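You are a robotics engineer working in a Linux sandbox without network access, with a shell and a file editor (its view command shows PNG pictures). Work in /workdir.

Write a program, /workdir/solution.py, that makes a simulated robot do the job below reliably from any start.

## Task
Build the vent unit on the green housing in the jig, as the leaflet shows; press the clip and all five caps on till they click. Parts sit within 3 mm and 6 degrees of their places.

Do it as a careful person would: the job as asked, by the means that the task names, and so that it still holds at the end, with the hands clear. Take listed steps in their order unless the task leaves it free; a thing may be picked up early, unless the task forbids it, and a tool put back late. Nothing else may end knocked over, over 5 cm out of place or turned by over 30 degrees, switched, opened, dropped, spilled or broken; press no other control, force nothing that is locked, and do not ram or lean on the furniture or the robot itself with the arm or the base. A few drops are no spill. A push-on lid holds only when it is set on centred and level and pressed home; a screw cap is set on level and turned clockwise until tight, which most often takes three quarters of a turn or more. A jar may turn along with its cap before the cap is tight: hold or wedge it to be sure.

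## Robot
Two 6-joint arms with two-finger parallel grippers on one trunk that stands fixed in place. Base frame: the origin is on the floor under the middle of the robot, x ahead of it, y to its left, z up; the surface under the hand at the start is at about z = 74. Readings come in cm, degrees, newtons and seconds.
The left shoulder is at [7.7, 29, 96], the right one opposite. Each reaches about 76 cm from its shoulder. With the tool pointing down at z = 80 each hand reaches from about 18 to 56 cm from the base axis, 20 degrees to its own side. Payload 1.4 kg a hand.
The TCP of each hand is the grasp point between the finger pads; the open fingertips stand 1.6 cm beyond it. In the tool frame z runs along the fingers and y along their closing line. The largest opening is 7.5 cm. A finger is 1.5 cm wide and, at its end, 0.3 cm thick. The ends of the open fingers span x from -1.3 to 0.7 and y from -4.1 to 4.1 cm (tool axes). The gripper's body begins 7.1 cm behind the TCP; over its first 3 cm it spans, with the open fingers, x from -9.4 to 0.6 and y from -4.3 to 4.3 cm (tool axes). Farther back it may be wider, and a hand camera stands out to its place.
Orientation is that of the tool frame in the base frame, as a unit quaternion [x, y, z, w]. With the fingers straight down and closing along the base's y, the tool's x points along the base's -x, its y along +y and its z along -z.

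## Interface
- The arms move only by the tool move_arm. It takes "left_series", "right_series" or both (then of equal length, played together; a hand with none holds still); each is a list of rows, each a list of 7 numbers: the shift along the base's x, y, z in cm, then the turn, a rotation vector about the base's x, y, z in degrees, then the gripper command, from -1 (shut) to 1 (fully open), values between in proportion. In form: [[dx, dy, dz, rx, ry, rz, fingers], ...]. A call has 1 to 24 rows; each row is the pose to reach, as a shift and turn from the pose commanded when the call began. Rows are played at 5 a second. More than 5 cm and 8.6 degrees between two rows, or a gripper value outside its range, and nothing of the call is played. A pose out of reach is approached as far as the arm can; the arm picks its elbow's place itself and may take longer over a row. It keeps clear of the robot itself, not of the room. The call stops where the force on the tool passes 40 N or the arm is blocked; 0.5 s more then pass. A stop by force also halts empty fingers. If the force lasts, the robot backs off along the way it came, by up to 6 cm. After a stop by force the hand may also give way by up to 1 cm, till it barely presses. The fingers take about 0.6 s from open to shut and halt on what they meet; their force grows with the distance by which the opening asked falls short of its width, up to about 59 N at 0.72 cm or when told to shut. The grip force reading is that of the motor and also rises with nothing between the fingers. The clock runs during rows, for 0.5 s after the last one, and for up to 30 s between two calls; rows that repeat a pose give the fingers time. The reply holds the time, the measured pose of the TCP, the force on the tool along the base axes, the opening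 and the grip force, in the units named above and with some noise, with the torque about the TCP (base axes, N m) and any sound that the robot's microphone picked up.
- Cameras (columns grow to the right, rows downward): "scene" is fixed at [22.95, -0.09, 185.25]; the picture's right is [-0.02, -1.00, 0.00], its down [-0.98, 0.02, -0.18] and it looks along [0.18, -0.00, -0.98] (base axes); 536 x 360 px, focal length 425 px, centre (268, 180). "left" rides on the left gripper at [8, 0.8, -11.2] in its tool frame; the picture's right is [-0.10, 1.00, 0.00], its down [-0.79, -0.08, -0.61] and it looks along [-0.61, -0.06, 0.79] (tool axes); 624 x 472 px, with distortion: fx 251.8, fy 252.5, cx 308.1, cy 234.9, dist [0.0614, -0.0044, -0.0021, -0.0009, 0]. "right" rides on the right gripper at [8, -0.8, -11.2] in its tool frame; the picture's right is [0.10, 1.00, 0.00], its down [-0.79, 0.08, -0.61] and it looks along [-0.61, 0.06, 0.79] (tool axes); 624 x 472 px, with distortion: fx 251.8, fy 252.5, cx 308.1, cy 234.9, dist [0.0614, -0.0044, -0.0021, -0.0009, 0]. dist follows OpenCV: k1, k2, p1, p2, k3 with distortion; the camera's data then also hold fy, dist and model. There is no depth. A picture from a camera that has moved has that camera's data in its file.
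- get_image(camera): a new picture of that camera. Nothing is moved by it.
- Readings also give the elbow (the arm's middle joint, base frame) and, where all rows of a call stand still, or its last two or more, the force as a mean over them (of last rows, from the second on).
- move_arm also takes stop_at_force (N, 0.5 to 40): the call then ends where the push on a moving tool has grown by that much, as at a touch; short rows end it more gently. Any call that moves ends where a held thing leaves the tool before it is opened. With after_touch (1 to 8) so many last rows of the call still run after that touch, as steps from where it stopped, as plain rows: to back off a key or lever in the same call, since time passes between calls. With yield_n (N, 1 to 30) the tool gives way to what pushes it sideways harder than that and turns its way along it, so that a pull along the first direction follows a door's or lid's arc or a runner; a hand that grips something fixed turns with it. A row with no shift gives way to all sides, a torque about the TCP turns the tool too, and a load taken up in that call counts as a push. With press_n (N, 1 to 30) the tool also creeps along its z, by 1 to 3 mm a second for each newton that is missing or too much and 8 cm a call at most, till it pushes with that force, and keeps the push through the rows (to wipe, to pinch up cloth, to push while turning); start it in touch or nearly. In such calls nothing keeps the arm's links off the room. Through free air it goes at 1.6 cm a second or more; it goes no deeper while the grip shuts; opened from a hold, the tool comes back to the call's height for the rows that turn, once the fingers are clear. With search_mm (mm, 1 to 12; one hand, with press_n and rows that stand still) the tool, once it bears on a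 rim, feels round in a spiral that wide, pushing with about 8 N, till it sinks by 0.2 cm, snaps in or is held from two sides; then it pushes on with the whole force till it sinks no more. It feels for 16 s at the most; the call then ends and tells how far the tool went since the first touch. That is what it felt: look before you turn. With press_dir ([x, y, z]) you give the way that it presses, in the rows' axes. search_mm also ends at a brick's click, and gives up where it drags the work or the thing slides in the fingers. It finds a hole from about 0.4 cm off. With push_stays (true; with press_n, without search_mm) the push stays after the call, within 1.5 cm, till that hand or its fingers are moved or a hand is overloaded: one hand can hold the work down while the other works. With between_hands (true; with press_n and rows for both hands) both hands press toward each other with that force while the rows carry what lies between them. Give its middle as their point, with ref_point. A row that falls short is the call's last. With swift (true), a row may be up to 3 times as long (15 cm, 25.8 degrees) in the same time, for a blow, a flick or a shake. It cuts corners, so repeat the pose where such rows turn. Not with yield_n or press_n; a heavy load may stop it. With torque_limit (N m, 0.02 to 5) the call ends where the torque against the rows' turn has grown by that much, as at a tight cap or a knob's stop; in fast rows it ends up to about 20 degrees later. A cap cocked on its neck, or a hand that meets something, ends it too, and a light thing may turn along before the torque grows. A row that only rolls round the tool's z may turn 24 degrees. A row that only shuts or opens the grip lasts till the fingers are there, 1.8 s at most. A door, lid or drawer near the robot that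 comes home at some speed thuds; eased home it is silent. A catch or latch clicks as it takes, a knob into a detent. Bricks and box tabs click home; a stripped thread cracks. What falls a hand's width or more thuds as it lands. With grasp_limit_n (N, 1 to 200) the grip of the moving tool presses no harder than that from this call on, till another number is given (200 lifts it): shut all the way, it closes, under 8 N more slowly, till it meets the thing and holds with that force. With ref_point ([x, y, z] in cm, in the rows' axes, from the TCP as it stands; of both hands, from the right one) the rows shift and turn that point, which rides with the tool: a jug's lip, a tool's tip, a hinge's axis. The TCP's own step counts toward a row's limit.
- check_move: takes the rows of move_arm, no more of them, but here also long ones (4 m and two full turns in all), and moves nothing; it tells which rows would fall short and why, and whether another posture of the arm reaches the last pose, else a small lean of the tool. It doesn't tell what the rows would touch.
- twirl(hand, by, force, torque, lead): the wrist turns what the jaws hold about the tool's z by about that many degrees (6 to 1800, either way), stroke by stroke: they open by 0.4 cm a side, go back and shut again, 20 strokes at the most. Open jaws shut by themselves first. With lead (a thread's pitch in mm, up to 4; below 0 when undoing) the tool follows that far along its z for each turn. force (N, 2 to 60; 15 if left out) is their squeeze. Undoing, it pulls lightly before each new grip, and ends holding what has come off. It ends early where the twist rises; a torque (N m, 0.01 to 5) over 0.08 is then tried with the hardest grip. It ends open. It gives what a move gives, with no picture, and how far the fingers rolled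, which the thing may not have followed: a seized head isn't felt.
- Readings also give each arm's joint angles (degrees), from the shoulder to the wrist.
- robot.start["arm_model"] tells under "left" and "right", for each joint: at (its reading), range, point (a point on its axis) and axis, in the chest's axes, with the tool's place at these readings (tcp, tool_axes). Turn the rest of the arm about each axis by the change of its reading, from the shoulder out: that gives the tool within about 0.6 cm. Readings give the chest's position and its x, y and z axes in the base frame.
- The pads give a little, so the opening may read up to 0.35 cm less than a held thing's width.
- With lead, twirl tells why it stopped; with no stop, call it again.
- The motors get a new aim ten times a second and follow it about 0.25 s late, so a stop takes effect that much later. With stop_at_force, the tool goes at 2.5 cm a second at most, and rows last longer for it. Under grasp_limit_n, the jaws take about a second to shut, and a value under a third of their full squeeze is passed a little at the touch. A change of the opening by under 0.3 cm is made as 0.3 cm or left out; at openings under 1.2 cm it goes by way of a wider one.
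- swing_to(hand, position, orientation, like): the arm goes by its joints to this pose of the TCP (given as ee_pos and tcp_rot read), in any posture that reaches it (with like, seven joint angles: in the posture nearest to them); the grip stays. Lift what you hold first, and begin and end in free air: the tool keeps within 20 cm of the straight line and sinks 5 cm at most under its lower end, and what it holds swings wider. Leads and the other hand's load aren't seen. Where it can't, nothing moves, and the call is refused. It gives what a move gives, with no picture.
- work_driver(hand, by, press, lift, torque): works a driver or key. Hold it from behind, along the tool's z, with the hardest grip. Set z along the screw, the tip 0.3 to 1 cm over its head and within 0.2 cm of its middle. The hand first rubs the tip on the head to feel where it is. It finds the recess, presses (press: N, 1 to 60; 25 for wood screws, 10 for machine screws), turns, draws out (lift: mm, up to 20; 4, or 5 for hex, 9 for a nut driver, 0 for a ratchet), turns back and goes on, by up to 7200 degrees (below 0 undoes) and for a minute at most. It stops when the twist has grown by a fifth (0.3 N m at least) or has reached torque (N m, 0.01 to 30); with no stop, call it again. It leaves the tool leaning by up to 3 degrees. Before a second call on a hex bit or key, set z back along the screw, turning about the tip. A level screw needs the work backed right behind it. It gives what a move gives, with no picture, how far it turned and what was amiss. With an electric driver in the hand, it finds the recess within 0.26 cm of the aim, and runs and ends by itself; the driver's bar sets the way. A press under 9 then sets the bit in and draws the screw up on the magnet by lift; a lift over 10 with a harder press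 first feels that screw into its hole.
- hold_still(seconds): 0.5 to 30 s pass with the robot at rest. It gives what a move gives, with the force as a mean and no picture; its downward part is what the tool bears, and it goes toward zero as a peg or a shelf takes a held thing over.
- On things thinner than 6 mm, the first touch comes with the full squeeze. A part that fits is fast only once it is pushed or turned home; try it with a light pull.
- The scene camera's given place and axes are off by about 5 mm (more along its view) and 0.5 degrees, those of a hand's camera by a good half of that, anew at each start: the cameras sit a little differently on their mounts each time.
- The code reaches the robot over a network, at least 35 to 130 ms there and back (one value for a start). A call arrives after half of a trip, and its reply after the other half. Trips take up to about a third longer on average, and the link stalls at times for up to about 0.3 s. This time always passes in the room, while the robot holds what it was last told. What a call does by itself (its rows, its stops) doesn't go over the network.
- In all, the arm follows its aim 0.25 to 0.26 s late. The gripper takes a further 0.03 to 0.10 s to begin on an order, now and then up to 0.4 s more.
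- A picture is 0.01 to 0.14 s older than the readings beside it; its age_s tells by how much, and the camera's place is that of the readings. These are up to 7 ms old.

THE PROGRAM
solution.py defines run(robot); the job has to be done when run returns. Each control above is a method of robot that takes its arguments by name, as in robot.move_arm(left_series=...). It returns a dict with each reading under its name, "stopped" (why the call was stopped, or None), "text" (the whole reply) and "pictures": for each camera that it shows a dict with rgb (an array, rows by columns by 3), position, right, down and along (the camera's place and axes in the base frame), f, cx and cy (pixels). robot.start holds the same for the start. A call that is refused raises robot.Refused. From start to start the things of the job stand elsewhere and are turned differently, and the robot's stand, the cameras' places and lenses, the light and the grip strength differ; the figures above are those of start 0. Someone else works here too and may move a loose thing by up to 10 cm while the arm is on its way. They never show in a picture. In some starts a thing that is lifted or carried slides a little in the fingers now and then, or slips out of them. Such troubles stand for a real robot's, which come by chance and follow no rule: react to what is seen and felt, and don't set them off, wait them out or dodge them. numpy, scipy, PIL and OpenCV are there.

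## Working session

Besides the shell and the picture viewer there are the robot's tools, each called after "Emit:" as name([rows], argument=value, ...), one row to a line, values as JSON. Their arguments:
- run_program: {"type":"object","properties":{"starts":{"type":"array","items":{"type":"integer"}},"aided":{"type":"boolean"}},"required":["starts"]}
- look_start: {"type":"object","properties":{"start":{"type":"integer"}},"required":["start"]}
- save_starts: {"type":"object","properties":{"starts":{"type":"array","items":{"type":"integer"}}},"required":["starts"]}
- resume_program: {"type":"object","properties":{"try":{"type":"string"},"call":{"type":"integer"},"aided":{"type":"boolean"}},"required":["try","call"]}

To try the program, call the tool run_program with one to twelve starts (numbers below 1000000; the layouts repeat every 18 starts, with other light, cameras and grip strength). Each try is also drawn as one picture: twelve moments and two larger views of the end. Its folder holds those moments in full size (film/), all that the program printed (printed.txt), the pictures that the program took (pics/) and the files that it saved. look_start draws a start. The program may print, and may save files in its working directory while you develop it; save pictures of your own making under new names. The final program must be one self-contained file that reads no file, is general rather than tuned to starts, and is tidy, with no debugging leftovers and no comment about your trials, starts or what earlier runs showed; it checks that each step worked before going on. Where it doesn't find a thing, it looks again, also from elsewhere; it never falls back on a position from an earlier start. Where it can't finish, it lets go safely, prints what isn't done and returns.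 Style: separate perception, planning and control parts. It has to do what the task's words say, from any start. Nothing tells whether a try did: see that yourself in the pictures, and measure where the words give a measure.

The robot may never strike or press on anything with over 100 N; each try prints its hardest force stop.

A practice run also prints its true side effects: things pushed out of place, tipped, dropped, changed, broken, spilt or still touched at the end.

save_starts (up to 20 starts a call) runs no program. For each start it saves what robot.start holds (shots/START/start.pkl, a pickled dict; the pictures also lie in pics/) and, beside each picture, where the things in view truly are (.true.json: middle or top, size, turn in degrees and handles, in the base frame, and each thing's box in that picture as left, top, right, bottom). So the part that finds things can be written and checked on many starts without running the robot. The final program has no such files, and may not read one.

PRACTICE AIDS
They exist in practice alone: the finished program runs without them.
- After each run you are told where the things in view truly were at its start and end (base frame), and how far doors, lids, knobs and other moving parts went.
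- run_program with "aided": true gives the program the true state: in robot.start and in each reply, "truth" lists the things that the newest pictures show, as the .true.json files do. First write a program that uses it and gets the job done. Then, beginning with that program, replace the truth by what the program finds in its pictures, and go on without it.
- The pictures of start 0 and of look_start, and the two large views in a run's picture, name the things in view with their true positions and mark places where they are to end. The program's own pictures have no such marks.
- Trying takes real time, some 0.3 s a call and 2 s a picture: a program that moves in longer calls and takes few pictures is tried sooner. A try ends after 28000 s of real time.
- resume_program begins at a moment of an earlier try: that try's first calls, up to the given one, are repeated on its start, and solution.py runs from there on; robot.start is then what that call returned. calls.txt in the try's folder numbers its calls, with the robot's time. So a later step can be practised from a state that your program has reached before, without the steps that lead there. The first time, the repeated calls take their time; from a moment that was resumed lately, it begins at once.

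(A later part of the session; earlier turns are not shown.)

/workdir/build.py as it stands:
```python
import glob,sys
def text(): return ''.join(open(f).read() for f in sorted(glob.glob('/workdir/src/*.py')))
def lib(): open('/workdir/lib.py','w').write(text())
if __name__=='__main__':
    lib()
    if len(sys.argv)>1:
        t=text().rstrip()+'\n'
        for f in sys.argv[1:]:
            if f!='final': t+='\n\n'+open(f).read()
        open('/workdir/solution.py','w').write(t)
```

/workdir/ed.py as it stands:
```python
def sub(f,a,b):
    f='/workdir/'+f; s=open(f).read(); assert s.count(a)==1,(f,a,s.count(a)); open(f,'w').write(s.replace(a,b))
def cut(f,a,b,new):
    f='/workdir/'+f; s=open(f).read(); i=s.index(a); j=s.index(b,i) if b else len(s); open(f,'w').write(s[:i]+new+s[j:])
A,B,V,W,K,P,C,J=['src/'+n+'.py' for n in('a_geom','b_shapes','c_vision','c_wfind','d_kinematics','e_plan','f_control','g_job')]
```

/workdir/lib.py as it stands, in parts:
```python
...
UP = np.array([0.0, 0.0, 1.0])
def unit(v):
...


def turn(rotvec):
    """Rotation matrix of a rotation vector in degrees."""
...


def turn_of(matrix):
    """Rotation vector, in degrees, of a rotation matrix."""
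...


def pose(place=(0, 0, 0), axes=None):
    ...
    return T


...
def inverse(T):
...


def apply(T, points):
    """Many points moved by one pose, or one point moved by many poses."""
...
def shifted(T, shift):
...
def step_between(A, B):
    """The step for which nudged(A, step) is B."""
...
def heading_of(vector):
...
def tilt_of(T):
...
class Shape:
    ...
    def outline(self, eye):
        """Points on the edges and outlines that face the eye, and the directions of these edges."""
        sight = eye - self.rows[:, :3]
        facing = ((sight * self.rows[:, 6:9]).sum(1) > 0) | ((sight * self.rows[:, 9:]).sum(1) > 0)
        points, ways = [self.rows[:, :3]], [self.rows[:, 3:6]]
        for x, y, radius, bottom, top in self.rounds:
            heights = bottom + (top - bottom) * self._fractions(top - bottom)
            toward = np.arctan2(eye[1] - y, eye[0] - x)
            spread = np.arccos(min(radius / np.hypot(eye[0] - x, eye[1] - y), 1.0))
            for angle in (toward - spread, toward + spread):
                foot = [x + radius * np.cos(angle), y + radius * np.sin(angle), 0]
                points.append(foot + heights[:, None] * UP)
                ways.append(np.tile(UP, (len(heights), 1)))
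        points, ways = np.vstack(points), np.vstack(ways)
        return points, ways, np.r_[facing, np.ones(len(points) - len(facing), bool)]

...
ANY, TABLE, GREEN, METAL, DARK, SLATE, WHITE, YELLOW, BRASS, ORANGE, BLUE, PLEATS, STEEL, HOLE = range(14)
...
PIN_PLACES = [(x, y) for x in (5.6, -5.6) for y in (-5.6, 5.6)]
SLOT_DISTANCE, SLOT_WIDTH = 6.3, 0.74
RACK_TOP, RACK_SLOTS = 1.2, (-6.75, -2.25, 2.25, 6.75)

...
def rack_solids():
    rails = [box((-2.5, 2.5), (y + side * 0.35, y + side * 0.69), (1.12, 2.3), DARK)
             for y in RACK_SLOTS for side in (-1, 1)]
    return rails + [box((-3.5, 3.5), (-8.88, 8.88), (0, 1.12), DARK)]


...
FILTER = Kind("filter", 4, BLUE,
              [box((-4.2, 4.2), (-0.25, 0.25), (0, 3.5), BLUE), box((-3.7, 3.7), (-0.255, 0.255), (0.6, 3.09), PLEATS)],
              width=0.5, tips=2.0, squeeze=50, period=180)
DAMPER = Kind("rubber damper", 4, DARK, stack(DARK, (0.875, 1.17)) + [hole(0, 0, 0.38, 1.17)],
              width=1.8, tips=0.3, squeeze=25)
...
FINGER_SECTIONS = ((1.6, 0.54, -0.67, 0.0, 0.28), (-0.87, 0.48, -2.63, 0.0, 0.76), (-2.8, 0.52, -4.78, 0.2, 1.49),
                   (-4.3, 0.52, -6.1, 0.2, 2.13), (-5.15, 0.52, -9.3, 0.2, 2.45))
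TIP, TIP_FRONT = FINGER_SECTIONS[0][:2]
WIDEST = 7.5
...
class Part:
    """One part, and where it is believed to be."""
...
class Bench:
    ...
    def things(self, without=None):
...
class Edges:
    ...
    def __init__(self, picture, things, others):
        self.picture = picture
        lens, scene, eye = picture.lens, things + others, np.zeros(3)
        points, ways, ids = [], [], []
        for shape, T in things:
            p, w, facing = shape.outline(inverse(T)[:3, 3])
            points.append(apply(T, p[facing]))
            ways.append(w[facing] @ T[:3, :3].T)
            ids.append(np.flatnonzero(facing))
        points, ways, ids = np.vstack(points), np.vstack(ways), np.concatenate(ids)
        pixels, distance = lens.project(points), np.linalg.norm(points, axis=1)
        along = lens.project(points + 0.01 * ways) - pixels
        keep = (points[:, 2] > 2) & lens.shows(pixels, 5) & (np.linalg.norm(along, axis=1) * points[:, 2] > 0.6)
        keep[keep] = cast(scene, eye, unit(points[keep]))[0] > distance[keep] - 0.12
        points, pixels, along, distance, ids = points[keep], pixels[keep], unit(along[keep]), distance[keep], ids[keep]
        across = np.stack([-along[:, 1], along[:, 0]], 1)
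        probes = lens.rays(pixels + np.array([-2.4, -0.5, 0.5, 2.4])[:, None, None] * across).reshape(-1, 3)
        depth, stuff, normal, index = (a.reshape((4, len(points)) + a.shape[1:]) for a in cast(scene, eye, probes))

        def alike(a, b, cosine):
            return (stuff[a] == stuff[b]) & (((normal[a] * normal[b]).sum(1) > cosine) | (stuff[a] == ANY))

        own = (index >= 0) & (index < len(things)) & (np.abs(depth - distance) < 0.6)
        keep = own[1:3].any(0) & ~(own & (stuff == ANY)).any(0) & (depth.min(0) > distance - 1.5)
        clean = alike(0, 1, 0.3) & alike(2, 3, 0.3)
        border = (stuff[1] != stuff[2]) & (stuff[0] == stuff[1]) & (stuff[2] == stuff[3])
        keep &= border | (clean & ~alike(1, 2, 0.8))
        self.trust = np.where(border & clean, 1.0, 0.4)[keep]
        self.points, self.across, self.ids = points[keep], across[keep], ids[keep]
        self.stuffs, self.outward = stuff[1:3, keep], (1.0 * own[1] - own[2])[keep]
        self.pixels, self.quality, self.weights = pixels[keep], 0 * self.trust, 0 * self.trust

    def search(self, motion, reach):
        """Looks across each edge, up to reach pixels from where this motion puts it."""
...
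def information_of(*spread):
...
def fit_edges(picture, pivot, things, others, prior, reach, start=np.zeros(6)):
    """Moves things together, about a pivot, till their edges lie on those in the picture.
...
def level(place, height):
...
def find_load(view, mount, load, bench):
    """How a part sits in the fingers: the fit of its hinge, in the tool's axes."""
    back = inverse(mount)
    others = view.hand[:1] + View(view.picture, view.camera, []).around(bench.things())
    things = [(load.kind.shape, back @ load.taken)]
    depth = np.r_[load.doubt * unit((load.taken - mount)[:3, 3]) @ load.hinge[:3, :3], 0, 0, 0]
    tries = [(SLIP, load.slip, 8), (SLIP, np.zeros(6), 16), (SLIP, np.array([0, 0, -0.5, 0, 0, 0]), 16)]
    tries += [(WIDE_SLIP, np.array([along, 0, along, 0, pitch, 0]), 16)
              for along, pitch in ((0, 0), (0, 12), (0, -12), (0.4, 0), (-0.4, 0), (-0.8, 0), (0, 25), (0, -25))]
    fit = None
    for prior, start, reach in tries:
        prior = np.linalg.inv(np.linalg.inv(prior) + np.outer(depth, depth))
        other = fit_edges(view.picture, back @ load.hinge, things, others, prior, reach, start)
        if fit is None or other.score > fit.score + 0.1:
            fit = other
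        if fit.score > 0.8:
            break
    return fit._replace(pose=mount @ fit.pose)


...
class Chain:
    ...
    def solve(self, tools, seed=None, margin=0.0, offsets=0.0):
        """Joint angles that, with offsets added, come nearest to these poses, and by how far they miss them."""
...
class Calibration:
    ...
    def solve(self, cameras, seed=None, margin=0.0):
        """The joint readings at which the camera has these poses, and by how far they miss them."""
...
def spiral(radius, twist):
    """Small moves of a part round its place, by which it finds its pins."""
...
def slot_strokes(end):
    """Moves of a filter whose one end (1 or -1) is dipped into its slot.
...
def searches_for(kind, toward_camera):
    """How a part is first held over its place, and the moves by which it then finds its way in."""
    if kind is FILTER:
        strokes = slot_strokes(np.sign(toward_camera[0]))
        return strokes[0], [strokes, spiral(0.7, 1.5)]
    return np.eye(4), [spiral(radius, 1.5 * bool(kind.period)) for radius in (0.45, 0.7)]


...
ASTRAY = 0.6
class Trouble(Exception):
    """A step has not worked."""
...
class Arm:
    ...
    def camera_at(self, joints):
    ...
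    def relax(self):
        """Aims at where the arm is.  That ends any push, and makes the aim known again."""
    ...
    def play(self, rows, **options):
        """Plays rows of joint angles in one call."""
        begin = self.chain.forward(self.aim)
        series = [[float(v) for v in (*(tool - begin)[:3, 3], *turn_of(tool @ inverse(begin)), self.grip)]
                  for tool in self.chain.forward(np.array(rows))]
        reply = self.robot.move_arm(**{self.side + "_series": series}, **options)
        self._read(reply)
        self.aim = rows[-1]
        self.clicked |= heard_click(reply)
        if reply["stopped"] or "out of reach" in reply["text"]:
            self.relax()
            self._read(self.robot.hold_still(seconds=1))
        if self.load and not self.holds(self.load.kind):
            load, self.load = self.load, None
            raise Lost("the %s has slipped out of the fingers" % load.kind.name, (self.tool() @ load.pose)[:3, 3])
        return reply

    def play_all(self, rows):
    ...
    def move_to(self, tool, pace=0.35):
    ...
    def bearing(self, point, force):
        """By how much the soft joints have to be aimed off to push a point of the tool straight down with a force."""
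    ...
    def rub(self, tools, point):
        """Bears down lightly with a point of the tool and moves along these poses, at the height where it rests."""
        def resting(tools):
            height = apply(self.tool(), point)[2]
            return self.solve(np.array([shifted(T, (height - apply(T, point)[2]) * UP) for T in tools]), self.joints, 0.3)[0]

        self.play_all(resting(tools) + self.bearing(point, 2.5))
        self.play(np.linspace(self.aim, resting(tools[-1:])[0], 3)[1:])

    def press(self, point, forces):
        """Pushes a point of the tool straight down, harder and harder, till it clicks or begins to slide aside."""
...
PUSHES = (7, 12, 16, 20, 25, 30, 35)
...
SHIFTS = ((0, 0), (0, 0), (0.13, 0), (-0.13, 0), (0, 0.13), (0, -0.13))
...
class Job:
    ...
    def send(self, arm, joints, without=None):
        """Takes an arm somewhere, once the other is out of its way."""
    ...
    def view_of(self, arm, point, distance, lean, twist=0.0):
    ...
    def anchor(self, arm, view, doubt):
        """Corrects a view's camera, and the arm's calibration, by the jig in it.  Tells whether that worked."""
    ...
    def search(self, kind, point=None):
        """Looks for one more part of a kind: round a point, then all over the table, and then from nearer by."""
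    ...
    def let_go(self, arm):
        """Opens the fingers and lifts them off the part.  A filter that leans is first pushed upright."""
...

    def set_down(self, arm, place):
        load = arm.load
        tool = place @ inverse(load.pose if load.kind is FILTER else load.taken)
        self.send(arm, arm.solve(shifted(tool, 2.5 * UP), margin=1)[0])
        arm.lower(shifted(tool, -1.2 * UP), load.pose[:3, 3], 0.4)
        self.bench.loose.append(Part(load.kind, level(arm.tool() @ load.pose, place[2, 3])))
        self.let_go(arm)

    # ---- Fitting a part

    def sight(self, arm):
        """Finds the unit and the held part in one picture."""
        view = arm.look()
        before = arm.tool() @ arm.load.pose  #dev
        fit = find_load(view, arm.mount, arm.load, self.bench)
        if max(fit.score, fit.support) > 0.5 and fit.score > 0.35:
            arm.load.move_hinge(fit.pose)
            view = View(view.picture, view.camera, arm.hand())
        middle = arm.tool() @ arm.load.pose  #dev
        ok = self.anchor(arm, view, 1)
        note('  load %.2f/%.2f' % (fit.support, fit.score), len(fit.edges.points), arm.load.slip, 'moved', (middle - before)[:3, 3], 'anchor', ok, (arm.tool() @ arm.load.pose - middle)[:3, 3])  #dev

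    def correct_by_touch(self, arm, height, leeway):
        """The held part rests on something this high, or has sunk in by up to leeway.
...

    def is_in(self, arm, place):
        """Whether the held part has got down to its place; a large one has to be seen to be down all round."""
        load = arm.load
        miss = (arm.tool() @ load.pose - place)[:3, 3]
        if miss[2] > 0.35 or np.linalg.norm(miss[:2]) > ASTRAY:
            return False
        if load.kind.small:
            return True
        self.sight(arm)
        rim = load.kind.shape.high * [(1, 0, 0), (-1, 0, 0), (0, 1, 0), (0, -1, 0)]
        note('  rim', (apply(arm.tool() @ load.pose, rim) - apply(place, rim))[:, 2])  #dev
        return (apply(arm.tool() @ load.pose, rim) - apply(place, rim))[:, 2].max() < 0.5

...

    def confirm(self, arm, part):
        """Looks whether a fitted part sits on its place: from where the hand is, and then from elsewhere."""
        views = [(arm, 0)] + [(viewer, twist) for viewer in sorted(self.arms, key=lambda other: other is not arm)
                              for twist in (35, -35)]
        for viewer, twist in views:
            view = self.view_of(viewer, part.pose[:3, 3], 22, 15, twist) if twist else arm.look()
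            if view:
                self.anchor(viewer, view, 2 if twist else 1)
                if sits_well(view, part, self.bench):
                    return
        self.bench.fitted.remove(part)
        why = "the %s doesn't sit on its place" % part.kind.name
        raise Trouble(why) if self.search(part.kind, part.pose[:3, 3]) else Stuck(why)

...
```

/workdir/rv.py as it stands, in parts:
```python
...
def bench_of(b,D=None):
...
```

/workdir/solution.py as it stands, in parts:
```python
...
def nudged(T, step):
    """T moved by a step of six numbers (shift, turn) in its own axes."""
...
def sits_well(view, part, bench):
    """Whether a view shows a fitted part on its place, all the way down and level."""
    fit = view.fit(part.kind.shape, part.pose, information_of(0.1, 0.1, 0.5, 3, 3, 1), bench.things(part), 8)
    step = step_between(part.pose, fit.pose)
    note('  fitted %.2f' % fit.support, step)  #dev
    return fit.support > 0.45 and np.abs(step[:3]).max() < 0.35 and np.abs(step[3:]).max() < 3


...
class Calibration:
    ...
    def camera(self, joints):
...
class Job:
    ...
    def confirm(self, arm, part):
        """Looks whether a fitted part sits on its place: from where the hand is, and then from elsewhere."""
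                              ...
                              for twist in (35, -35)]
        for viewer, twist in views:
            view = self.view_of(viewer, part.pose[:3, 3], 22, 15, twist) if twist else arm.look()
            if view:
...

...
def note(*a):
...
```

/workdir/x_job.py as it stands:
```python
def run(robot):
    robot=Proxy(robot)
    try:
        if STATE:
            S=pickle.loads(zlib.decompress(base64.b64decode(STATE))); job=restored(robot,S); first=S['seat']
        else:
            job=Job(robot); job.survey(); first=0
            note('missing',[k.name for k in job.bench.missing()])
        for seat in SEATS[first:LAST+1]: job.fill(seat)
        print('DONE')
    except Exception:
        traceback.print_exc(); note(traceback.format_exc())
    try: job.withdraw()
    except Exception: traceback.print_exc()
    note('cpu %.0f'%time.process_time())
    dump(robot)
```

```bash
cd /workdir; for r in 029_start16 028_start26 028_start25 029_start25; do echo $r; sed -n '/=== seat 3/,/=== seat 4/p' runs/$r/notes.txt | cut -c1-150 | grep -v measure; done; cat /tmp/a.txt
```

```text
029_start16
[c208 p37 t307] === seat 3
[c208 p37 t307] filter cost 7.7 [ 8.7  24.51] -> [6.3  0.   2.25] tilt 10
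[c217 p39 t319]   take left lean 21 err [0.1  0.03 0.05] [0.13 0.08 0.06] open 0.39
[c219 p40 t323]   load 0.98/1.00 49 [ 0.2  -0.01 -0.11 -0.23 -0.17  0.45] moved [ 0.01 -0.21 -0.11] anchor True [0.03 0.17 0.05]
[c224 p41 t329]   load 0.98/1.00 49 [ 0.24 -0.02 -0.15 -0.29 -0.3   0.49] moved [ 0.   -0.05 -0.03] anchor True [-0.05 -0.16 -0.06]
[c228 p41 t332]   gate True [-0.03 -0.18  4.12 -3.96  0.13 -0.6 ]
[c234 p41 t337]   down [ 0.11 -0.27  3.24 -4.25  0.02 -0.61] 0.45
[c237 p41 t348]   stir [-0.06 -0.02  2.7  -0.19 -0.07 -0.24]
[c242 p41 t354]   down [ 0.01 -0.08  2.45 -0.22 -0.1  -0.13] 0.45
[c243 p42 t354]   load 0.96/0.92 26 [ 0.   -0.    0.05 -0.09  0.07  0.4 ] moved [-0.01  0.25  0.19] anchor True [0.12 0.13 0.12]
[c243 p42 t354]   rim [0.5  0.51 0.51 0.51]
[c245 p42 t360]   stir [0.05 0.22 2.91 0.28 0.11 0.25]
[c248 p42 t363]   down [0.13 0.13 2.75 0.19 0.   0.31] 0.45
[c257 p43 t372]   load 0.95/0.98 41 [ 0.2  -0.01 -0.11 -0.42 -0.51  0.51] moved [-0.   -0.24 -0.14] anchor True [-0.    0.01 -0.19]
[c260 p43 t375]   gate True [ 0.03 -0.36  4.15 -4.51  0.06 -0.79]
[c266 p43 t380]   down [ 0.07 -0.39  3.2  -4.91  0.14 -0.82] 0.46
[c269 p43 t391]   stir [ 0.07  0.09  2.77 -0.23 -0.28 -0.09]
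[c273 p43 t395]   down [ 0.1   0.01  2.43 -0.43 -0.45  0.27] 0.46
[c274 p44 t395]   load 0.96/0.92 26 [-0.04 -0.02 -0.12 -0.29 -1.92  0.33] moved [-0.    0.18  0.03] anchor True [0.03 0.05 0.24]
[c274 p44 t395]   rim [0.57 0.32 0.45 0.44]
[c276 p44 t402]   stir [ 0.1   0.25  2.88 -0.05 -0.46  0.13]
[c279 p44 t406]   down [ 0.15  0.12  2.76 -0.19 -0.66  0.04] 0.46
[c285 p45 t412]   load 0.98/1.00 49 [ 0.21 -0.02 -0.12 -0.31 -0.56  0.36] moved [ 0.   -0.19 -0.03] anchor True [ 0.03  0.06 -0.15]
[c290 p45 t417]   gate True [-0.03 -0.25  3.86 -2.29 -0.09 -0.26]
[c295 p45 t421]   down [ 0.09 -0.35  3.44 -2.63 -0.36 -0.3 ] 0.30
[c298 p45 t432]   stir [ 0.04  0.29  2.93  0.07 -0.02  0.06]
[c302 p45 t436]   down [ 0.18  0.17  2.5  -0.04 -0.44  0.06] 0.30
[c303 p46 t436]   load 0.77/0.89 28 [ 0.01  0.    0.01 -0.15 -0.26  0.45] moved [0.   0.21 0.13] anchor True [-0.05 -0.04  0.08]
[c303 p46 t436]   rim [0.43 0.48 0.46 0.45]
[c304 p47 t436]   load 0.86/0.82 28 [-0.    0.    0.04 -0.1  -0.15  0.34] moved [-0.01  0.02  0.03] anchor True [ 0.   -0.   -0.01]
[c304 p47 t436]   seated: in-hand error [0.12 0.23 0.48] camera at [-1.32 13.52 11.74]
[c309 p48 t443]   fitted 0.18 [-0.    0.01 -0.01 -0.02  0.03 -0.22]
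[c311 p49 t448]   fitted 0.86 [-0.01 -0.02  0.03 -0.63  0.18  0.1 ]
[c311 p49 t448] === seat 4
028_start26
[c158 p34 t224] === seat 3
[c158 p34 t224] filter cost 8.1 [ 8.99 19.46] -> [6.3  0.   2.25] tilt 10
[c167 p36 t233]   take left lean 21 err [ 0.05 -0.03  0.01] [ 0.05 -0.   -0.03] open 0.41
[c169 p37 t238]   load 0.98/0.98 52 [-0.07 -0.   -0.28  0.14  2.62  0.15] moved [ 0.07  0.19 -0.34] anchor True [ 0.08  0.14 -0.12]
[c174 p38 t243]   load 0.98/0.98 52 [-0.08 -0.   -0.27  0.03  2.66  0.03] moved [-0.01  0.01  0.01] anchor True [-0.05 -0.14  0.02]
[c180 p38 t248]   gate True [-0.04 -0.3   4.06 -3.8  -0.1  -0.68]
[c185 p38 t252]   down [ 0.09 -0.35  3.26 -4.21 -0.29 -0.61] 0.42
[c188 p38 t263]   stir [ 0.03 -0.02  2.71 -0.15  0.02 -0.2 ]
[c193 p38 t267]   down [ 0.1  -0.03  2.54 -0.28 -0.29 -0.08] 0.42
[c194 p39 t267]   load 0.72/0.85 33 [ 0.03 -0.   -0.23 -0.1   0.46  0.28] moved [-0.02 -0.2   0.1 ] anchor True [0.02 0.09 0.09]
[c194 p39 t267]   rim [0.66 0.31 0.48 0.48]
[c196 p39 t274]   stir [ 0.14 -0.07  2.91 -0.23  0.09  0.26]
[c199 p39 t277]   down [ 0.12 -0.15  2.72 -0.52 -0.34  0.23] 0.42
[c204 p40 t282]   load 0.98/0.98 55 [-0.06 -0.   -0.28 -0.02  2.2   0.1 ] moved [ 0.02  0.15 -0.11] anchor True [-0.05 -0.12 -0.13]
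[c208 p40 t285]   gate True [-0.07 -0.39  4.02 -2.45  0.08 -0.52]
[c213 p40 t289]   down [ 0.12 -0.42  3.34 -2.62 -0.02 -0.18] 0.35
[c216 p40 t300]   stir [-0.01 -0.09  2.67 -0.37 -0.04 -0.19]
[c222 p40 t305]   down [ 0.05 -0.11  2.52 -0.32 -0.   -0.08] 0.35
[c223 p41 t305]   load 0.72/0.88 33 [ 0.02  0.   -0.19 -0.15  0.42  0.42] moved [-0.02 -0.15  0.14] anchor True [0.06 0.15 0.09]
[c223 p41 t305]   rim [0.65 0.36 0.5  0.51]
[c225 p41 t312]   stir [ 0.12 -0.01  2.86 -0.11 -0.18  0.28]
[c228 p41 t315]   down [ 0.15 -0.08  2.76 -0.36 -0.23  0.26] 0.35
[c233 p42 t320]   load 0.98/1.00 55 [-0.11  0.   -0.22  0.1   2.41  0.11] moved [ 0.02  0.21 -0.1 ] anchor True [-0.01 -0.02 -0.04]
[c238 p42 t324]   gate True [-0.01 -0.24  4.01 -2.08 -0.65 -0.19]
[c242 p42 t327]   down [ 0.15 -0.26  3.43 -2.2  -0.85 -0.07] 0.35
[c245 p42 t338]   stir [ 0.05  0.21  2.73  0.35  0.02 -0.01]
[c248 p42 t341]   down [ 0.11  0.14  2.6   0.12 -0.38  0.25] 0.35
[c250 p42 t347]   stir [ 0.1   0.04  2.66  0.16 -0.25  0.3 ]
[c256 p42 t352]   down [ 0.13  0.07  2.55  0.04 -0.39  0.33] 0.35
[c257 p43 t352]   load 0.96/0.96 28 [ 0.04 -0.01 -0.33 -0.08  1.79 -0.1 ] moved [-0.01 -0.18 -0.08] anchor True [-0.    0.12  0.1 ]
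[c257 p43 t352]   rim [0.35 0.27 0.31 0.31]
[c258 p44 t352]   load 0.96/0.86 28 [ 0.03 -0.01 -0.34 -0.07  1.68 -0.08] moved [ 0.    0.01 -0.01] anchor True [-0.  0.  0.]
[c258 p44 t352]   seated: in-hand error [ 0.12 -0.12  0.31] camera at [-1.26 13.47 11.22]
[c263 p45 t359]   fitted 0.83 [-0.    0.01  0.06  0.25 -0.29 -0.21]
[c263 p45 t359] === seat 4
028_start25
[c190 p36 t282] === seat 3
[c190 p36 t282] filter cost 8.5 [ 8.72 19.67] -> [6.3  0.   2.25] tilt 10
[c201 p38 t295]   take left lean 21 err [-0.11 -0.03 -0.2 ] [-0.11 -0.03 -0.21] open 0.42
[c203 p39 t300]   load 0.98/1.00 51 [ 0.1  -0.   -0.29 -0.19  1.98  0.12] moved [ 0.05 -0.02 -0.34] anchor True [ 0.17  0.2  -0.15]
[c208 p40 t305]   load 0.90/0.96 51 [ 0.07  0.   -0.26 -0.21  1.96  0.12] moved [-0.    0.03  0.03] anchor True [-0.14 -0.23 -0.01]
[c216 p40 t312]   gate True [-0.05 -0.19  3.93 -3.89 -0.06 -0.71]
[c221 p40 t317]   down [ 0.05 -0.27  3.29 -4.06 -0.44 -0.78] 0.33
[c224 p40 t328]   stir [-0.06 -0.03  2.69 -0.11  0.41 -0.3 ]
[c230 p40 t334]   down [ 0.01  0.01  2.52 -0.16  0.28 -0.14] 0.33
[c231 p41 t334]   load 0.77/0.83 23 [ 0.03  0.01 -0.13 -0.13  0.29  0.14] moved [-0.02 -0.02  0.18] anchor True [0.1  0.09 0.08]
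[c231 p41 t334]   rim [0.67 0.4  0.53 0.53]
[c233 p41 t340]   stir [ 0.1  -0.01  2.9  -0.26 -0.01  0.19]
[c236 p41 t344]   down [ 0.1  -0.1   2.85 -0.31 -0.06  0.2 ] 0.33
[c242 p42 t349]   load 0.82/0.91 44 [ 0.09 -0.01 -0.27 -0.32  1.72  0.18] moved [ 0.01 -0.01 -0.18] anchor True [-0.04 -0.03 -0.04]
[c246 p42 t353]   gate True [ 0.07 -0.24  4.14 -2.6  -0.07 -0.4 ]
[c251 p42 t357]   down [ 0.11 -0.27  3.44 -2.74  0.04 -0.48] 0.30
[c254 p42 t369]   stir [ 0.07  0.13  2.8  -0.17  0.16 -0.03]
[c257 p42 t372]   down [ 0.08  0.03  2.66 -0.3  -0.07 -0.07] 0.30
[c259 p42 t378]   stir [ 0.08 -0.01  2.67 -0.28 -0.03  0.19]
[c265 p42 t384]   down [ 0.07 -0.06  2.59 -0.29 -0.03  0.1 ] 0.30
[c266 p43 t384]   load 0.95/0.89 28 [ 0.05  0.   -0.25 -0.06  1.83  0.16] moved [0.02 0.04 0.02] anchor True [0.04 0.15 0.06]
[c266 p43 t384]   rim [0.43 0.41 0.43 0.42]
[c267 p44 t384]   load 0.95/0.93 28 [ 0.04  0.01 -0.23 -0.1   1.99  0.16] moved [-0.    0.02  0.01] anchor True [ 0. -0.  0.]
[c267 p44 t384]   seated: in-hand error [0.13 0.15 0.44] camera at [-1.17 14.15 10.94]
[c272 p45 t391]   fitted 0.94 [-0.    0.   -0.01 -0.19 -0.33 -0.08]
[c272 p45 t391] === seat 4
029_start25
[c189 p36 t281] === seat 3
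[c189 p36 t281] filter cost 8.6 [ 8.76 19.77] -> [6.3  0.   2.25] tilt 10
[c198 p38 t292]   take left lean 21 err [-0.08  0.    0.03] [0.11 0.09 0.15] open 0.40
[c200 p39 t296]   load 0.98/1.00 51 [ 0.12 -0.    0.02 -0.07 -0.2   0.29] moved [-0.   -0.13  0.02] anchor True [ 0.16  0.13 -0.06]
[c205 p40 t302]   load 0.98/0.98 51 [ 0.15 -0.   -0.02 -0.08 -0.46  0.3 ] moved [ 0.01 -0.05 -0.03] anchor True [-0.03 -0.08 -0.  ]
[c209 p40 t306]   gate True [ 0.06 -0.31  4.13 -4.15 -0.01 -0.4 ]
[c214 p40 t310]   down [ 0.12 -0.37  3.35 -4.16 -0.04 -0.43] 0.30
[c217 p40 t321]   stir [ 0.01  0.02  2.75 -0.08  0.14 -0.16]
[c220 p40 t324]   down [ 0.05  0.03  2.61 -0.21 -0.1  -0.01] 0.30
[c222 p40 t331]   stir [ 0.05  0.02  2.7  -0.03 -0.21  0.04]
[c226 p40 t335]   down [ 0.09 -0.02  2.59 -0.07 -0.3   0.18] 0.30
[c227 p41 t335]   load 0.96/0.85 27 [-0.02 -0.01 -0.05  0.09 -1.63  0.14] moved [-0.    0.12  0.  ] anchor True [0.04 0.06 0.05]
[c227 p41 t335]   rim [0.48 0.29 0.39 0.38]
[c228 p42 t335]   load 0.96/0.96 27 [-0.02 -0.   -0.02  0.05 -1.25  0.15] moved [-0.    0.02  0.02] anchor True [0. 0. 0.]
[c228 p42 t335]   seated: in-hand error [0.12 0.18 0.41] camera at [-1.25 13.71 11.37]
[c233 p43 t342]   fitted 0.92 [ 0.    0.    0.   -0.53 -0.46 -0.37]
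[c233 p43 t342] === seat 4
```

```bash
cd /workdir; python3 - <<'EOF'
import glob,re
for d in sorted(glob.glob('runs/02[2-9]*')):
    try: t=open(d+'/notes.txt').read()
    except: continue
    for part in t.split('=== seat ')[1:]:
        m=re.search(r'filter cost (\S+) .*-> \[(.*)\] tilt (\d+)',part)
        if m and int(m[3])>0:
            print(d[5:],part.split()[0],'tilt',m[3],'z',m[2].split()[2],'downs',[l.split('[')[2].split()[2] for l in part.split('\n') if '  down ' in l][:6],'rims',[l.split('rim ')[1] for l in part.split('\n') if '  rim ' in l][:2])
EOF
cat /tmp/a.txt; ps aux | grep t14 | head -3
```

```text
022_start22 3 tilt 18 z 2.87 downs ['3.41', '3.04'] rims []
025_start11 3 tilt 10 z 2.25 downs ['3.25', '2.56'] rims ['[0.44 0.4  0.42 0.42]']
025_start13 3 tilt 14 z 2.65 downs ['3.37', '2.87'] rims ['[0.29 0.23 0.26 0.26]']
025_start17 3 tilt 6 z 2.01 downs ['3.37', '2.07'] rims ['[0.05 0.04 0.04 0.05]']
025_start4 3 tilt 18 z 2.87 downs ['3.39', '2.93'] rims ['[0.13 0.11 0.12 0.12]']
028_start21 3 tilt 10 z 2.25 downs ['3.31', '2.52'] rims ['[0.35 0.31 0.33 0.33]']
028_start23 3 tilt 10 z 2.25 downs ['3.3', '2.57'] rims ['[0.43 0.43 0.43 0.43]']
028_start25 3 tilt 10 z 2.25 downs ['3.29', '2.52', '2.85', '3.44', '2.66', '2.59'] rims ['[0.67 0.4  0.53 0.53]', '[0.43 0.41 0.43 0.42]']
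028_start26 3 tilt 10 z 2.25 downs ['3.26', '2.54', '2.72', '3.34', '2.52', '2.76'] rims ['[0.66 0.31 0.48 0.48]', '[0.65 0.36 0.5  0.51]']
028_start28 3 tilt 10 z 2.25 downs ['3.29', '2.53'] rims ['[0.29 0.29 0.29 0.28]']
028_start30 3 tilt 14 z 2.65 downs ['3.4', '2.76'] rims ['[0.43 0.26 0.35 0.34]']
028_start34 3 tilt 10 z 2.25 downs ['3.22', '2.5'] rims ['[0.46 0.4  0.43 0.42]']
029_start16 3 tilt 10 z 2.25 downs ['3.24', '2.45', '2.75', '3.2', '2.43', '2.76'] rims ['[0.5  0.51 0.51 0.51]', '[0.57 0.32 0.45 0.44]']
029_start18 3 tilt 14 z 2.65 downs ['3.47', '2.86'] rims ['[0.3  0.25 0.27 0.27]']
029_start23 3 tilt 10 z 2.25 downs ['3.25', '2.51'] rims ['[0.35 0.37 0.36 0.36]']
029_start25 3 tilt 10 z 2.25 downs ['3.35', '2.61', '2.59'] rims ['[0.48 0.29 0.39 0.38]']
agent     7746  0.0  0.0   4320  2616 ?        S    13:22   0:00 grep t14
```

```bash
cd /workdir; cp -r src src_bak2; python3 - <<'EOF'
from ed import *
sub(B,"SLOT_DISTANCE, SLOT_WIDTH = 6.3, 0.74","SLOT_DISTANCE, SLOT_WIDTH = 6.3, 0.7")
sub(B,"RACK_TOP, RACK_SLOTS = 1.2,","RACK_TOP, RAIL_TOP, RACK_SLOTS = 1.2, 2.3,")
sub(B,"(1.12, 2.3), DARK)","(1.12, RAIL_TOP), DARK)")
sub(B,"TIP, TIP_FRONT = FINGER_SECTIONS[0][:2]","TIP = FINGER_SECTIONS[0][0]")
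# in-hand fit: a larger slip has to explain the picture better
cut(W,"    fit = None\n    for prior, start, reach in tries:","    return fit._replace(pose=mount @ fit.pose)",'''
    def merit(fit):
        slip = step_between(back @ load.hinge, fit.pose)
        return (fit.score + fit.support) / 2 - 0.015 * abs(slip[4]) - 0.1 * np.linalg.norm(slip[:3])

    fit = None
    for prior, start, reach in tries:
        prior = np.linalg.inv(np.linalg.inv(prior) + np.outer(depth, depth))
        other = fit_edges(view.picture, back @ load.hinge, things, others, prior, reach, start)
        if fit is None or merit(other) > merit(fit) + 0.05:
            fit = other
        if fit.score > 0.8:
            break
''')
sub(P,"""        strokes = slot_strokes(np.sign(toward_camera[0]))
        return strokes[0], [strokes, spiral(0.7, 1.5)]""","""        near, far = (slot_strokes(end * np.sign(toward_camera[0])) for end in (1, -1))
        return near[0], [near, far, spiral(0.7, 1.5)]""")
sub(C,"""        reply = self.robot.move_arm(**{self.side + "_series": series}, **options)
""","""        try:
            reply = self.robot.move_arm(**{self.side + "_series": series}, **options)
        except self.robot.Refused as why:
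            self.relax()
            raise Trouble("a move of the %s arm was refused: %s" % (self.side, why)) from None
""")
sub(C,"""        self.play_all(resting(tools) + self.bearing(point, 2.5))
""","""        rows = resting(tools) + self.bearing(point, 2.5)
        lead_in = np.linspace(self.aim, rows[0], 2 + int(np.abs(rows[0] - self.aim).max() / 3))[1:-1]
        self.play_all(np.vstack([lead_in, rows]))
""")
s=open(C).read().rstrip()+'''


class Insertion:
    """The moves by which an arm brings the part that it holds down into a place, whose mouth is at the height entry.

    A move is a small shift and turn of the part, in the axes of the place.
    """

    ROCKS = (0, 4, -4, 8, -8)

    def __init__(self, arm, place, entry):
        self.arm, self.load, self.place, self.entry = arm, arm.load, place, entry
        self.bottom = place[2, 3]

    def tool_at(self, height, move):
        return shifted(self.place, (height - self.bottom) * UP) @ move @ inverse(self.load.pose)

    def miss(self):
        return (self.arm.tool() @ self.load.pose - self.place)[:3, 3]

    def is_astray(self, leeway=0.0):
        return np.linalg.norm(self.miss()[:2]) > ASTRAY + leeway

    def is_down(self):
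        return self.miss()[2] < 0.35 and not self.is_astray()

    def lower(self, height, step, move, **how):
        return self.arm.lower(self.tool_at(height, move), self.load.pose[:3, 3], step, **how)

    def stir(self, moves):
        self.arm.rub([self.tool_at(self.bottom, move) for move in moves], self.load.pose[:3, 3])

    def sink(self, move):
        """Lets the part find its own way down.  Where it wedges, it is rocked about the fingers' closing line."""
        if not self.lower(self.entry - 0.7, 0.3, move, steering=0, patience=0.45):
            return
        deepest = self.bottom - (0 if self.load.kind is DAMPER else 0.6)
        self.lower(deepest, 0.5, move, steering=0)
        axis = (inverse(self.place) @ self.arm.tool())[:3, 1]
        for before, after in zip(self.ROCKS, self.ROCKS[1:]):
            if self.load.kind.clicks or self.is_down() or self.is_astray():
                break
            moves = [pose([0, 0, 0], turn(angle * axis)) for angle in np.linspace(before, after, 6)]
            self.stir(moves)
            self.lower(deepest, 0.3, moves[-1], steering=0)
            note('  rock', after, self.where())  #dev

    def where(self):  #dev
        P = self.arm.tool() @ self.load.pose  #dev
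        return np.r_[(P - self.place)[:2, 3], P[2, 3], turn_of(P @ inverse(self.place))]  #dev


'''
open(C,'w').write(s)
cut(J,"    def set_down(self, arm, place):","    # ---- Fitting a part",'''    def set_down(self, arm, place):
        load = arm.load
        tool = place @ inverse(load.pose if load.kind is FILTER else load.taken)
        self.send(arm, arm.solve(shifted(tool, 2.5 * UP), margin=1)[0])
        arm.lower(shifted(tool, -1.2 * UP), load.pose[:3, 3], 0.4)
        if load.kind is FILTER:
            slot = Insertion(arm, place, RAIL_TOP)
            for radius in (0.45, 0.7):
                if slot.miss()[2] > 0.6:
                    slot.stir(spiral(radius, 1.5))
                    slot.lower(RACK_TOP - 0.6, 0.3, np.eye(4), steering=0)
        self.bench.loose.append(Part(load.kind, level(arm.tool() @ load.pose, place[2, 3])))
        self.let_go(arm)

''')
cut(J,"    def is_in(self, arm, place):","    def confirm(self, arm, part):",'''    def is_in(self, insertion):
        """Whether the held part has got down to its place; a large one has to be seen to be down all round."""
        arm, load = insertion.arm, insertion.load
        if load.kind.small or not insertion.is_down():
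            return insertion.is_down()
        self.sight(arm)
        rim = load.kind.shape.high * [(1, 0, 0), (-1, 0, 0), (0, 1, 0), (0, -1, 0)]
        note('  rim', (apply(arm.tool() @ load.pose, rim) - apply(insertion.place, rim))[:, 2])  #dev
        return (apply(arm.tool() @ load.pose, rim) - apply(insertion.place, rim))[:, 2].max() < 0.5

    def line_up(self, insertion, move):
        """Brings the held part to just over the mouth of its place."""
        arm, load = insertion.arm, insertion.load
        mouth = insertion.entry + load.kind.radius * abs(move[2, 0])
        arm.move_to(insertion.tool_at(insertion.entry + 2.0, move))
        insertion.lower(mouth + 0.7, 0.45, move)
        self.sight(arm)
        if tilt_of(inverse(load.pose) @ load.taken) > 12:
            raise Trouble("the %s has turned in the fingers" % load.kind.name)
        if np.linalg.norm(step_between(arm.tool(), insertion.tool_at(mouth, move))[3:]) > 2.5:
            arm.move_to(insertion.tool_at(mouth + 0.9, move))
        insertion.lower(mouth + 0.25, 0.15, move, tolerance=0.06, patience=0.45)
        note('  gate', insertion.where())  #dev

    def insert(self, insertion):
        """One go at putting the held part in its place.  Tells whether it has got there."""
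        arm, kind = insertion.arm, insertion.load.kind
        first, searches = searches_for(kind, apply(inverse(insertion.place), arm.camera_at(arm.joints)[:3, 3]))
        self.line_up(insertion, first)
        for count, moves in enumerate([[first]] + searches):
            if count:
                if kind.small:
                    self.correct_by_touch(arm, insertion.entry, 0.4 * (count - 1))
                insertion.stir(moves)
                note('  stir', insertion.where())  #dev
            insertion.sink(moves[-1])
            note('  down', insertion.where(), arm.drag)  #dev
            if kind.clicks and not arm.clicked and insertion.miss()[2] < 0.6:
                arm.press(insertion.load.pose[:3, 3], PUSHES)
                note('  press', arm.clicked, insertion.where(), arm.opening)  #dev
            if arm.clicked if kind.clicks else (count or kind is not FILTER) and self.is_in(insertion):
                return True
            if insertion.is_astray(0.3):
                break
        return False

    def put(self, arm, seat, place):
        above = place @ pose((seat.entry + 2.0 - place[2, 3]) * UP)
        self.send(arm, arm.solve(above @ inverse(arm.load.pose), margin=1)[0])
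        self.sight(arm)
        arm.clicked = False
        ahead = turn([0, 0, heading_of(arm.tool()[:3, 1]) - 90])
        shifts = SHIFTS[:2] if seat.kind is FILTER else SHIFTS
        if not any(self.insert(Insertion(arm, shifted(place, ahead @ [*shift, 0]), seat.entry)) for shift in shifts):
            raise Trouble("the %s won't go on" % seat.kind.name)
        self.let_go(arm)

''')
sub(J,"""        ok = self.anchor(arm, view, 1)
""","""        ok = self.anchor(arm, view, 1)  #dev
        self.anchor(arm, view, 1)  #final
""")
sub(V,"        points, ways, ids = [], [], []\n","        points, ways = [], []\n")
sub(V,"            ids.append(np.flatnonzero(facing))\n","")
sub(V,"        points, ways, ids = np.vstack(points), np.vstack(ways), np.concatenate(ids)\n","        points, ways = np.vstack(points), np.vstack(ways)\n")
sub(V,"        points, pixels, along, distance, ids = points[keep], pixels[keep], unit(along[keep]), distance[keep], ids[keep]\n","        points, pixels, along, distance = points[keep], pixels[keep], unit(along[keep]), distance[keep]\n")
sub(V,"        self.points, self.across, self.ids = points[keep], across[keep], ids[keep]\n","        self.points, self.across = points[keep], across[keep]\n")
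open('build.py','w').write('''import glob,sys,re
def source(): return ''.join(open(f).read() for f in sorted(glob.glob('/workdir/src/*.py')))
def text(): return ''.join(l for l in source().splitlines(True) if not l.rstrip().endswith('#final'))
def final():
    t=''.join(re.sub(r'\\s+#final$','',l.rstrip('\\n'))+'\\n' for l in source().splitlines(True) if not l.rstrip().endswith('#dev'))
    t=re.sub(r'\\n{4,}','\\n\\n\\n',t); t=re.sub(r'\\n\\n\\n(?= )','\\n\\n',t)
    return t.rstrip()+'\\n'
def lib(): open('/workdir/lib.py','w').write(text()+'\\ndef note(*a): pass\\n')
if __name__=='__main__':
    lib()
    if sys.argv[1:]==['final']: open('/workdir/solution.py','w').write(final())
''')
EOF
python3 build.py final; python3 lint.py solution.py | head -30; grep -n "note\b\|#dev\|#final" solution.py
python3 - <<'EOF'
import sys; sys.path.insert(0,'/workdir')
from rv import *
# sits_well statistics
for d in sorted(glob.glob('runs/02[589]*'))[:12]+['runs/031_start18']:
    D=load(d[5:]); o=[]
    for l in D['notes']:
        if '  fitted' in l:
            n=int(l.split()[1][1:]); v=D['views'][n-1]; B=bench_of(v['bench']); part=B.fitted[-1]; view=view_of(v)
            f=view.fit(part.kind.shape, part.pose, information_of(0.1, 0.1, 0.5, 3, 3, 1), B.things(part), 8)
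            o.append('%s%.0f/%.0f'%(part.kind.name.split()[-1][:2],100*f.support,100*f.score))
    print(d[5:],*o)
EOF
```

```text
unused local most in __init__
unused local faces in __init__
unused local side in _hand_shape
unused local z in _hand_shape
unused local inner in _hand_shape
unused local outer in _hand_shape
unused local known in missing
unused local back in fit_edges
unused local back in seen_from
unused local free in rough_turn
unused local tool in find_mount
unused local prior in find_mount
unused local yaws in grasps_of
unused local lean in grasps_of
unused local along in grasps_of
unused local inner in fingertips
unused local outer in fingertips
unused local obstacles in free_spots
unused local radius in free_spots
unused local around in plan_transfer
unused local at in timed
unused local begin in play
unused local height in resting
unused local axis in sink
unused []
long [995, 1264, 1283, 1559, 1728]
025_start11 bu86/81 wh85/90 fi23/97 fi89/93 fi98/100 fi98/99 fi98/98 da84/79 da73/77 da88/94 da99/97 co100/98
025_start13 bu92/80 wh87/78 fi93/97 fi95/95 fi98/100 fi93/91 da74/81 da89/93 da93/98 da82/84 co99/97
025_start16 bu93/82 wh91/77
025_start17 bu85/89 wh88/73 fi98/100 fi95/93 fi98/100 fi98/98 da96/97 da84/88 da84/98 da99/100 co100/99
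025_start4 bu91/77 wh70/63 wh33/63 wh50/71 fi42/93 fi92/95 fi85/91 fi97/98 fi20/100 fi84/89 da78/85 da81/91 da85/91 da90/89 co81/91
025_start9 bu89/82 wh80/73 fi98/100 fi88/89 fi97/99 fi95/88 da90/94 da72/81 da84/94 da92/94 co98/99
028_start18 bu73/73 wh84/75
028_start19 bu94/93 wh72/66 fi98/100 fi98/95 fi97/99 fi97/99 da98/100 da92/98 da89/95 da99/100 co100/99
028_start21 bu90/70 wh78/67 fi12/85 fi96/97 fi94/95 fi98/100 fi92/93 da76/80 da85/91 da80/87 da99/98 co94/95
028_start23 bu94/74 wh81/89 fi93/94 fi91/92 fi97/98 fi91/86 da78/89 da74/81 da93/98 da93/96 co88/91
028_start24 bu87/83 wh87/92 fi98/100 fi98/100 fi97/99 fi98/93 da91/98 da72/85 da87/89 da93/97 co94/96
028_start25 bu81/91 wh85/72 fi94/96 fi95/95 fi97/99 fi98/95 da96/97 da85/89 da86/90 da93/97 co89/94
031_start18 fi98/97 fi76/66
```

```bash
cd /workdir; python3 - <<'EOF'
from ed import *
sub(W,'''    """Whether a view shows a fitted part on its place, all the way down and level."""
''','''    """Whether a view shows a fitted part on its place, all the way down and level.  A filter has to show its face."""
    if part.kind is FILTER and abs(unit(apply(inverse(part.pose), view.camera[:3, 3]))[1]) < 0.2:
        return False
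''')
sub(W,"    return fit.support > 0.45 and np.abs","    return fit.support > 0.45 and fit.score > 0.55 and np.abs")
sub(J,"self.view_of(viewer, part.pose[:3, 3], 22, 15, twist)","self.view_of(viewer, part.pose[:3, 3], 22, 20, twist)")
open('x_jam.py','w').write('''
PITCH={3:6,4:-7,5:-7,6:7}
_fl=find_load
def find_load(view,mount,load,bench):
    f=_fl(view,mount,load,bench)
    return f._replace(pose=nudged(load.hinge,np.array([0.05,0,-0.08,0,PITCH[len(bench.fitted)],0])))
''')
EOF
python3 mk.py 029_start18 3 6; cat x_jam.py >> solution.py
```

```text
resume 029_start18 call 197
```

Emit:
resume_program(try="029_start18", call=197, aided=true)

```text
start 18: the program ran to its end; ended at 420 s after 95 calls; force stops 0; side effects: none; picture: runs/032_start18/film.png
truly, at the start (base frame, cm): brass bush middle [35.5, 9.0, 75.2], turned 87.0 degrees; fan wheel middle [65.0, -15.2, 75.1], turned 89.0 degrees; pleated filter middle [60.8, 38.0, 76.9], turned 0.0 degrees; rubber damper middle [52.8, -20.4, 74.6], turned -59.0 degrees; pleated filter middle [60.8, 33.5, 76.9], turned 0.0 degrees; rubber damper middle [43.9, -9.7, 74.6], turned -68.0 degrees; pleated filter middle [60.8, 29.0, 76.9], turned 0.0 degrees; rubber damper middle [38.4, -28.3, 74.6], turned -94.0 degrees; pleated filter middle [60.8, 24.5, 76.9], turned 0.0 degrees; rubber damper middle [33.5, -29.6, 74.6], turned 98.0 degrees; slotted vent cover middle [42.5, 35.9, 75.0], turned -126.0 degrees; spindle clip middle [65.6, 4.6, 74.5], turned 120.0 degrees; corner cap middle [36.4, 3.7, 74.7], turned 148.0 degrees; corner cap middle [48.3, -46.4, 74.7], turned 6.0 degrees; corner cap middle [47.6, -21.4, 74.7], turned -20.0 degrees; corner cap middle [48.6, -12.1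, 74.7], turned 91.0 degrees
truly, at the end (base frame, cm): fan wheel middle [51.8, 5.3, 76.6], turned 119.0 degrees; pleated filter middle [60.8, 38.0, 76.9], turned 0.0 degrees; rubber damper middle [52.8, -20.4, 74.6], turned -59.0 degrees; pleated filter middle [60.8, 33.5, 76.9], turned 0.0 degrees; rubber damper middle [43.9, -9.7, 74.6], turned -68.0 degrees; pleated filter middle [58.4, 4.6, 78.0], turned -99.0 degrees; rubber damper middle [38.4, -28.3, 74.6], turned -94.0 degrees; pleated filter middle [60.8, 24.5, 76.9], turned 0.0 degrees; rubber damper middle [33.5, -29.6, 74.6], turned 98.0 degrees; slotted vent cover middle [42.5, 35.9, 75.0], turned -126.0 degrees; spindle clip middle [51.8, 5.3, 78.2], turned 138.0 degrees; corner cap middle [36.4, 3.7, 74.7], turned 148.0 degrees; corner cap middle [48.3, -46.4, 74.7], turned 6.0 degrees; corner cap middle [47.6, -21.4, 74.7], turned -20.0 degrees; corner cap middle [48.6, -12.1, 74.7], turned 91.0 degrees; dust cap middle [36.9, -14.2, 74.7], turned -130.0 degrees
Traceback (most recent call last):
  File "solution.py", line 2099, in run
    for seat in SEATS[first:LAST+1]: job.fill(seat)
                                     ~~~~~~~~^^^^^^
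  File "solution.py", line 2072, in fill
    note('=== seat', k); return _fill(self, seat)
                                ~~~~~^^^^^^^^^^^^
  File "solution.py", line 1983, in fill
    if self.advance(seat):
       ~~~~~~~~~~~~^^^^^^
  File "solution.py", line 1969, in advance
    self.confirm(arm, self.bench.fitted[-1])
    ~~~~~~~~~~~~^^^^^^^^^^^^^^^^^^^^^^^^^^^^
  File "solution.py", line 1947, in confirm
    raise Trouble(why) if self.search(part.kind, part.pose[:3, 3]) else Stuck(why)
<run_path>.Stuck: the filter doesn't sit on its place
```

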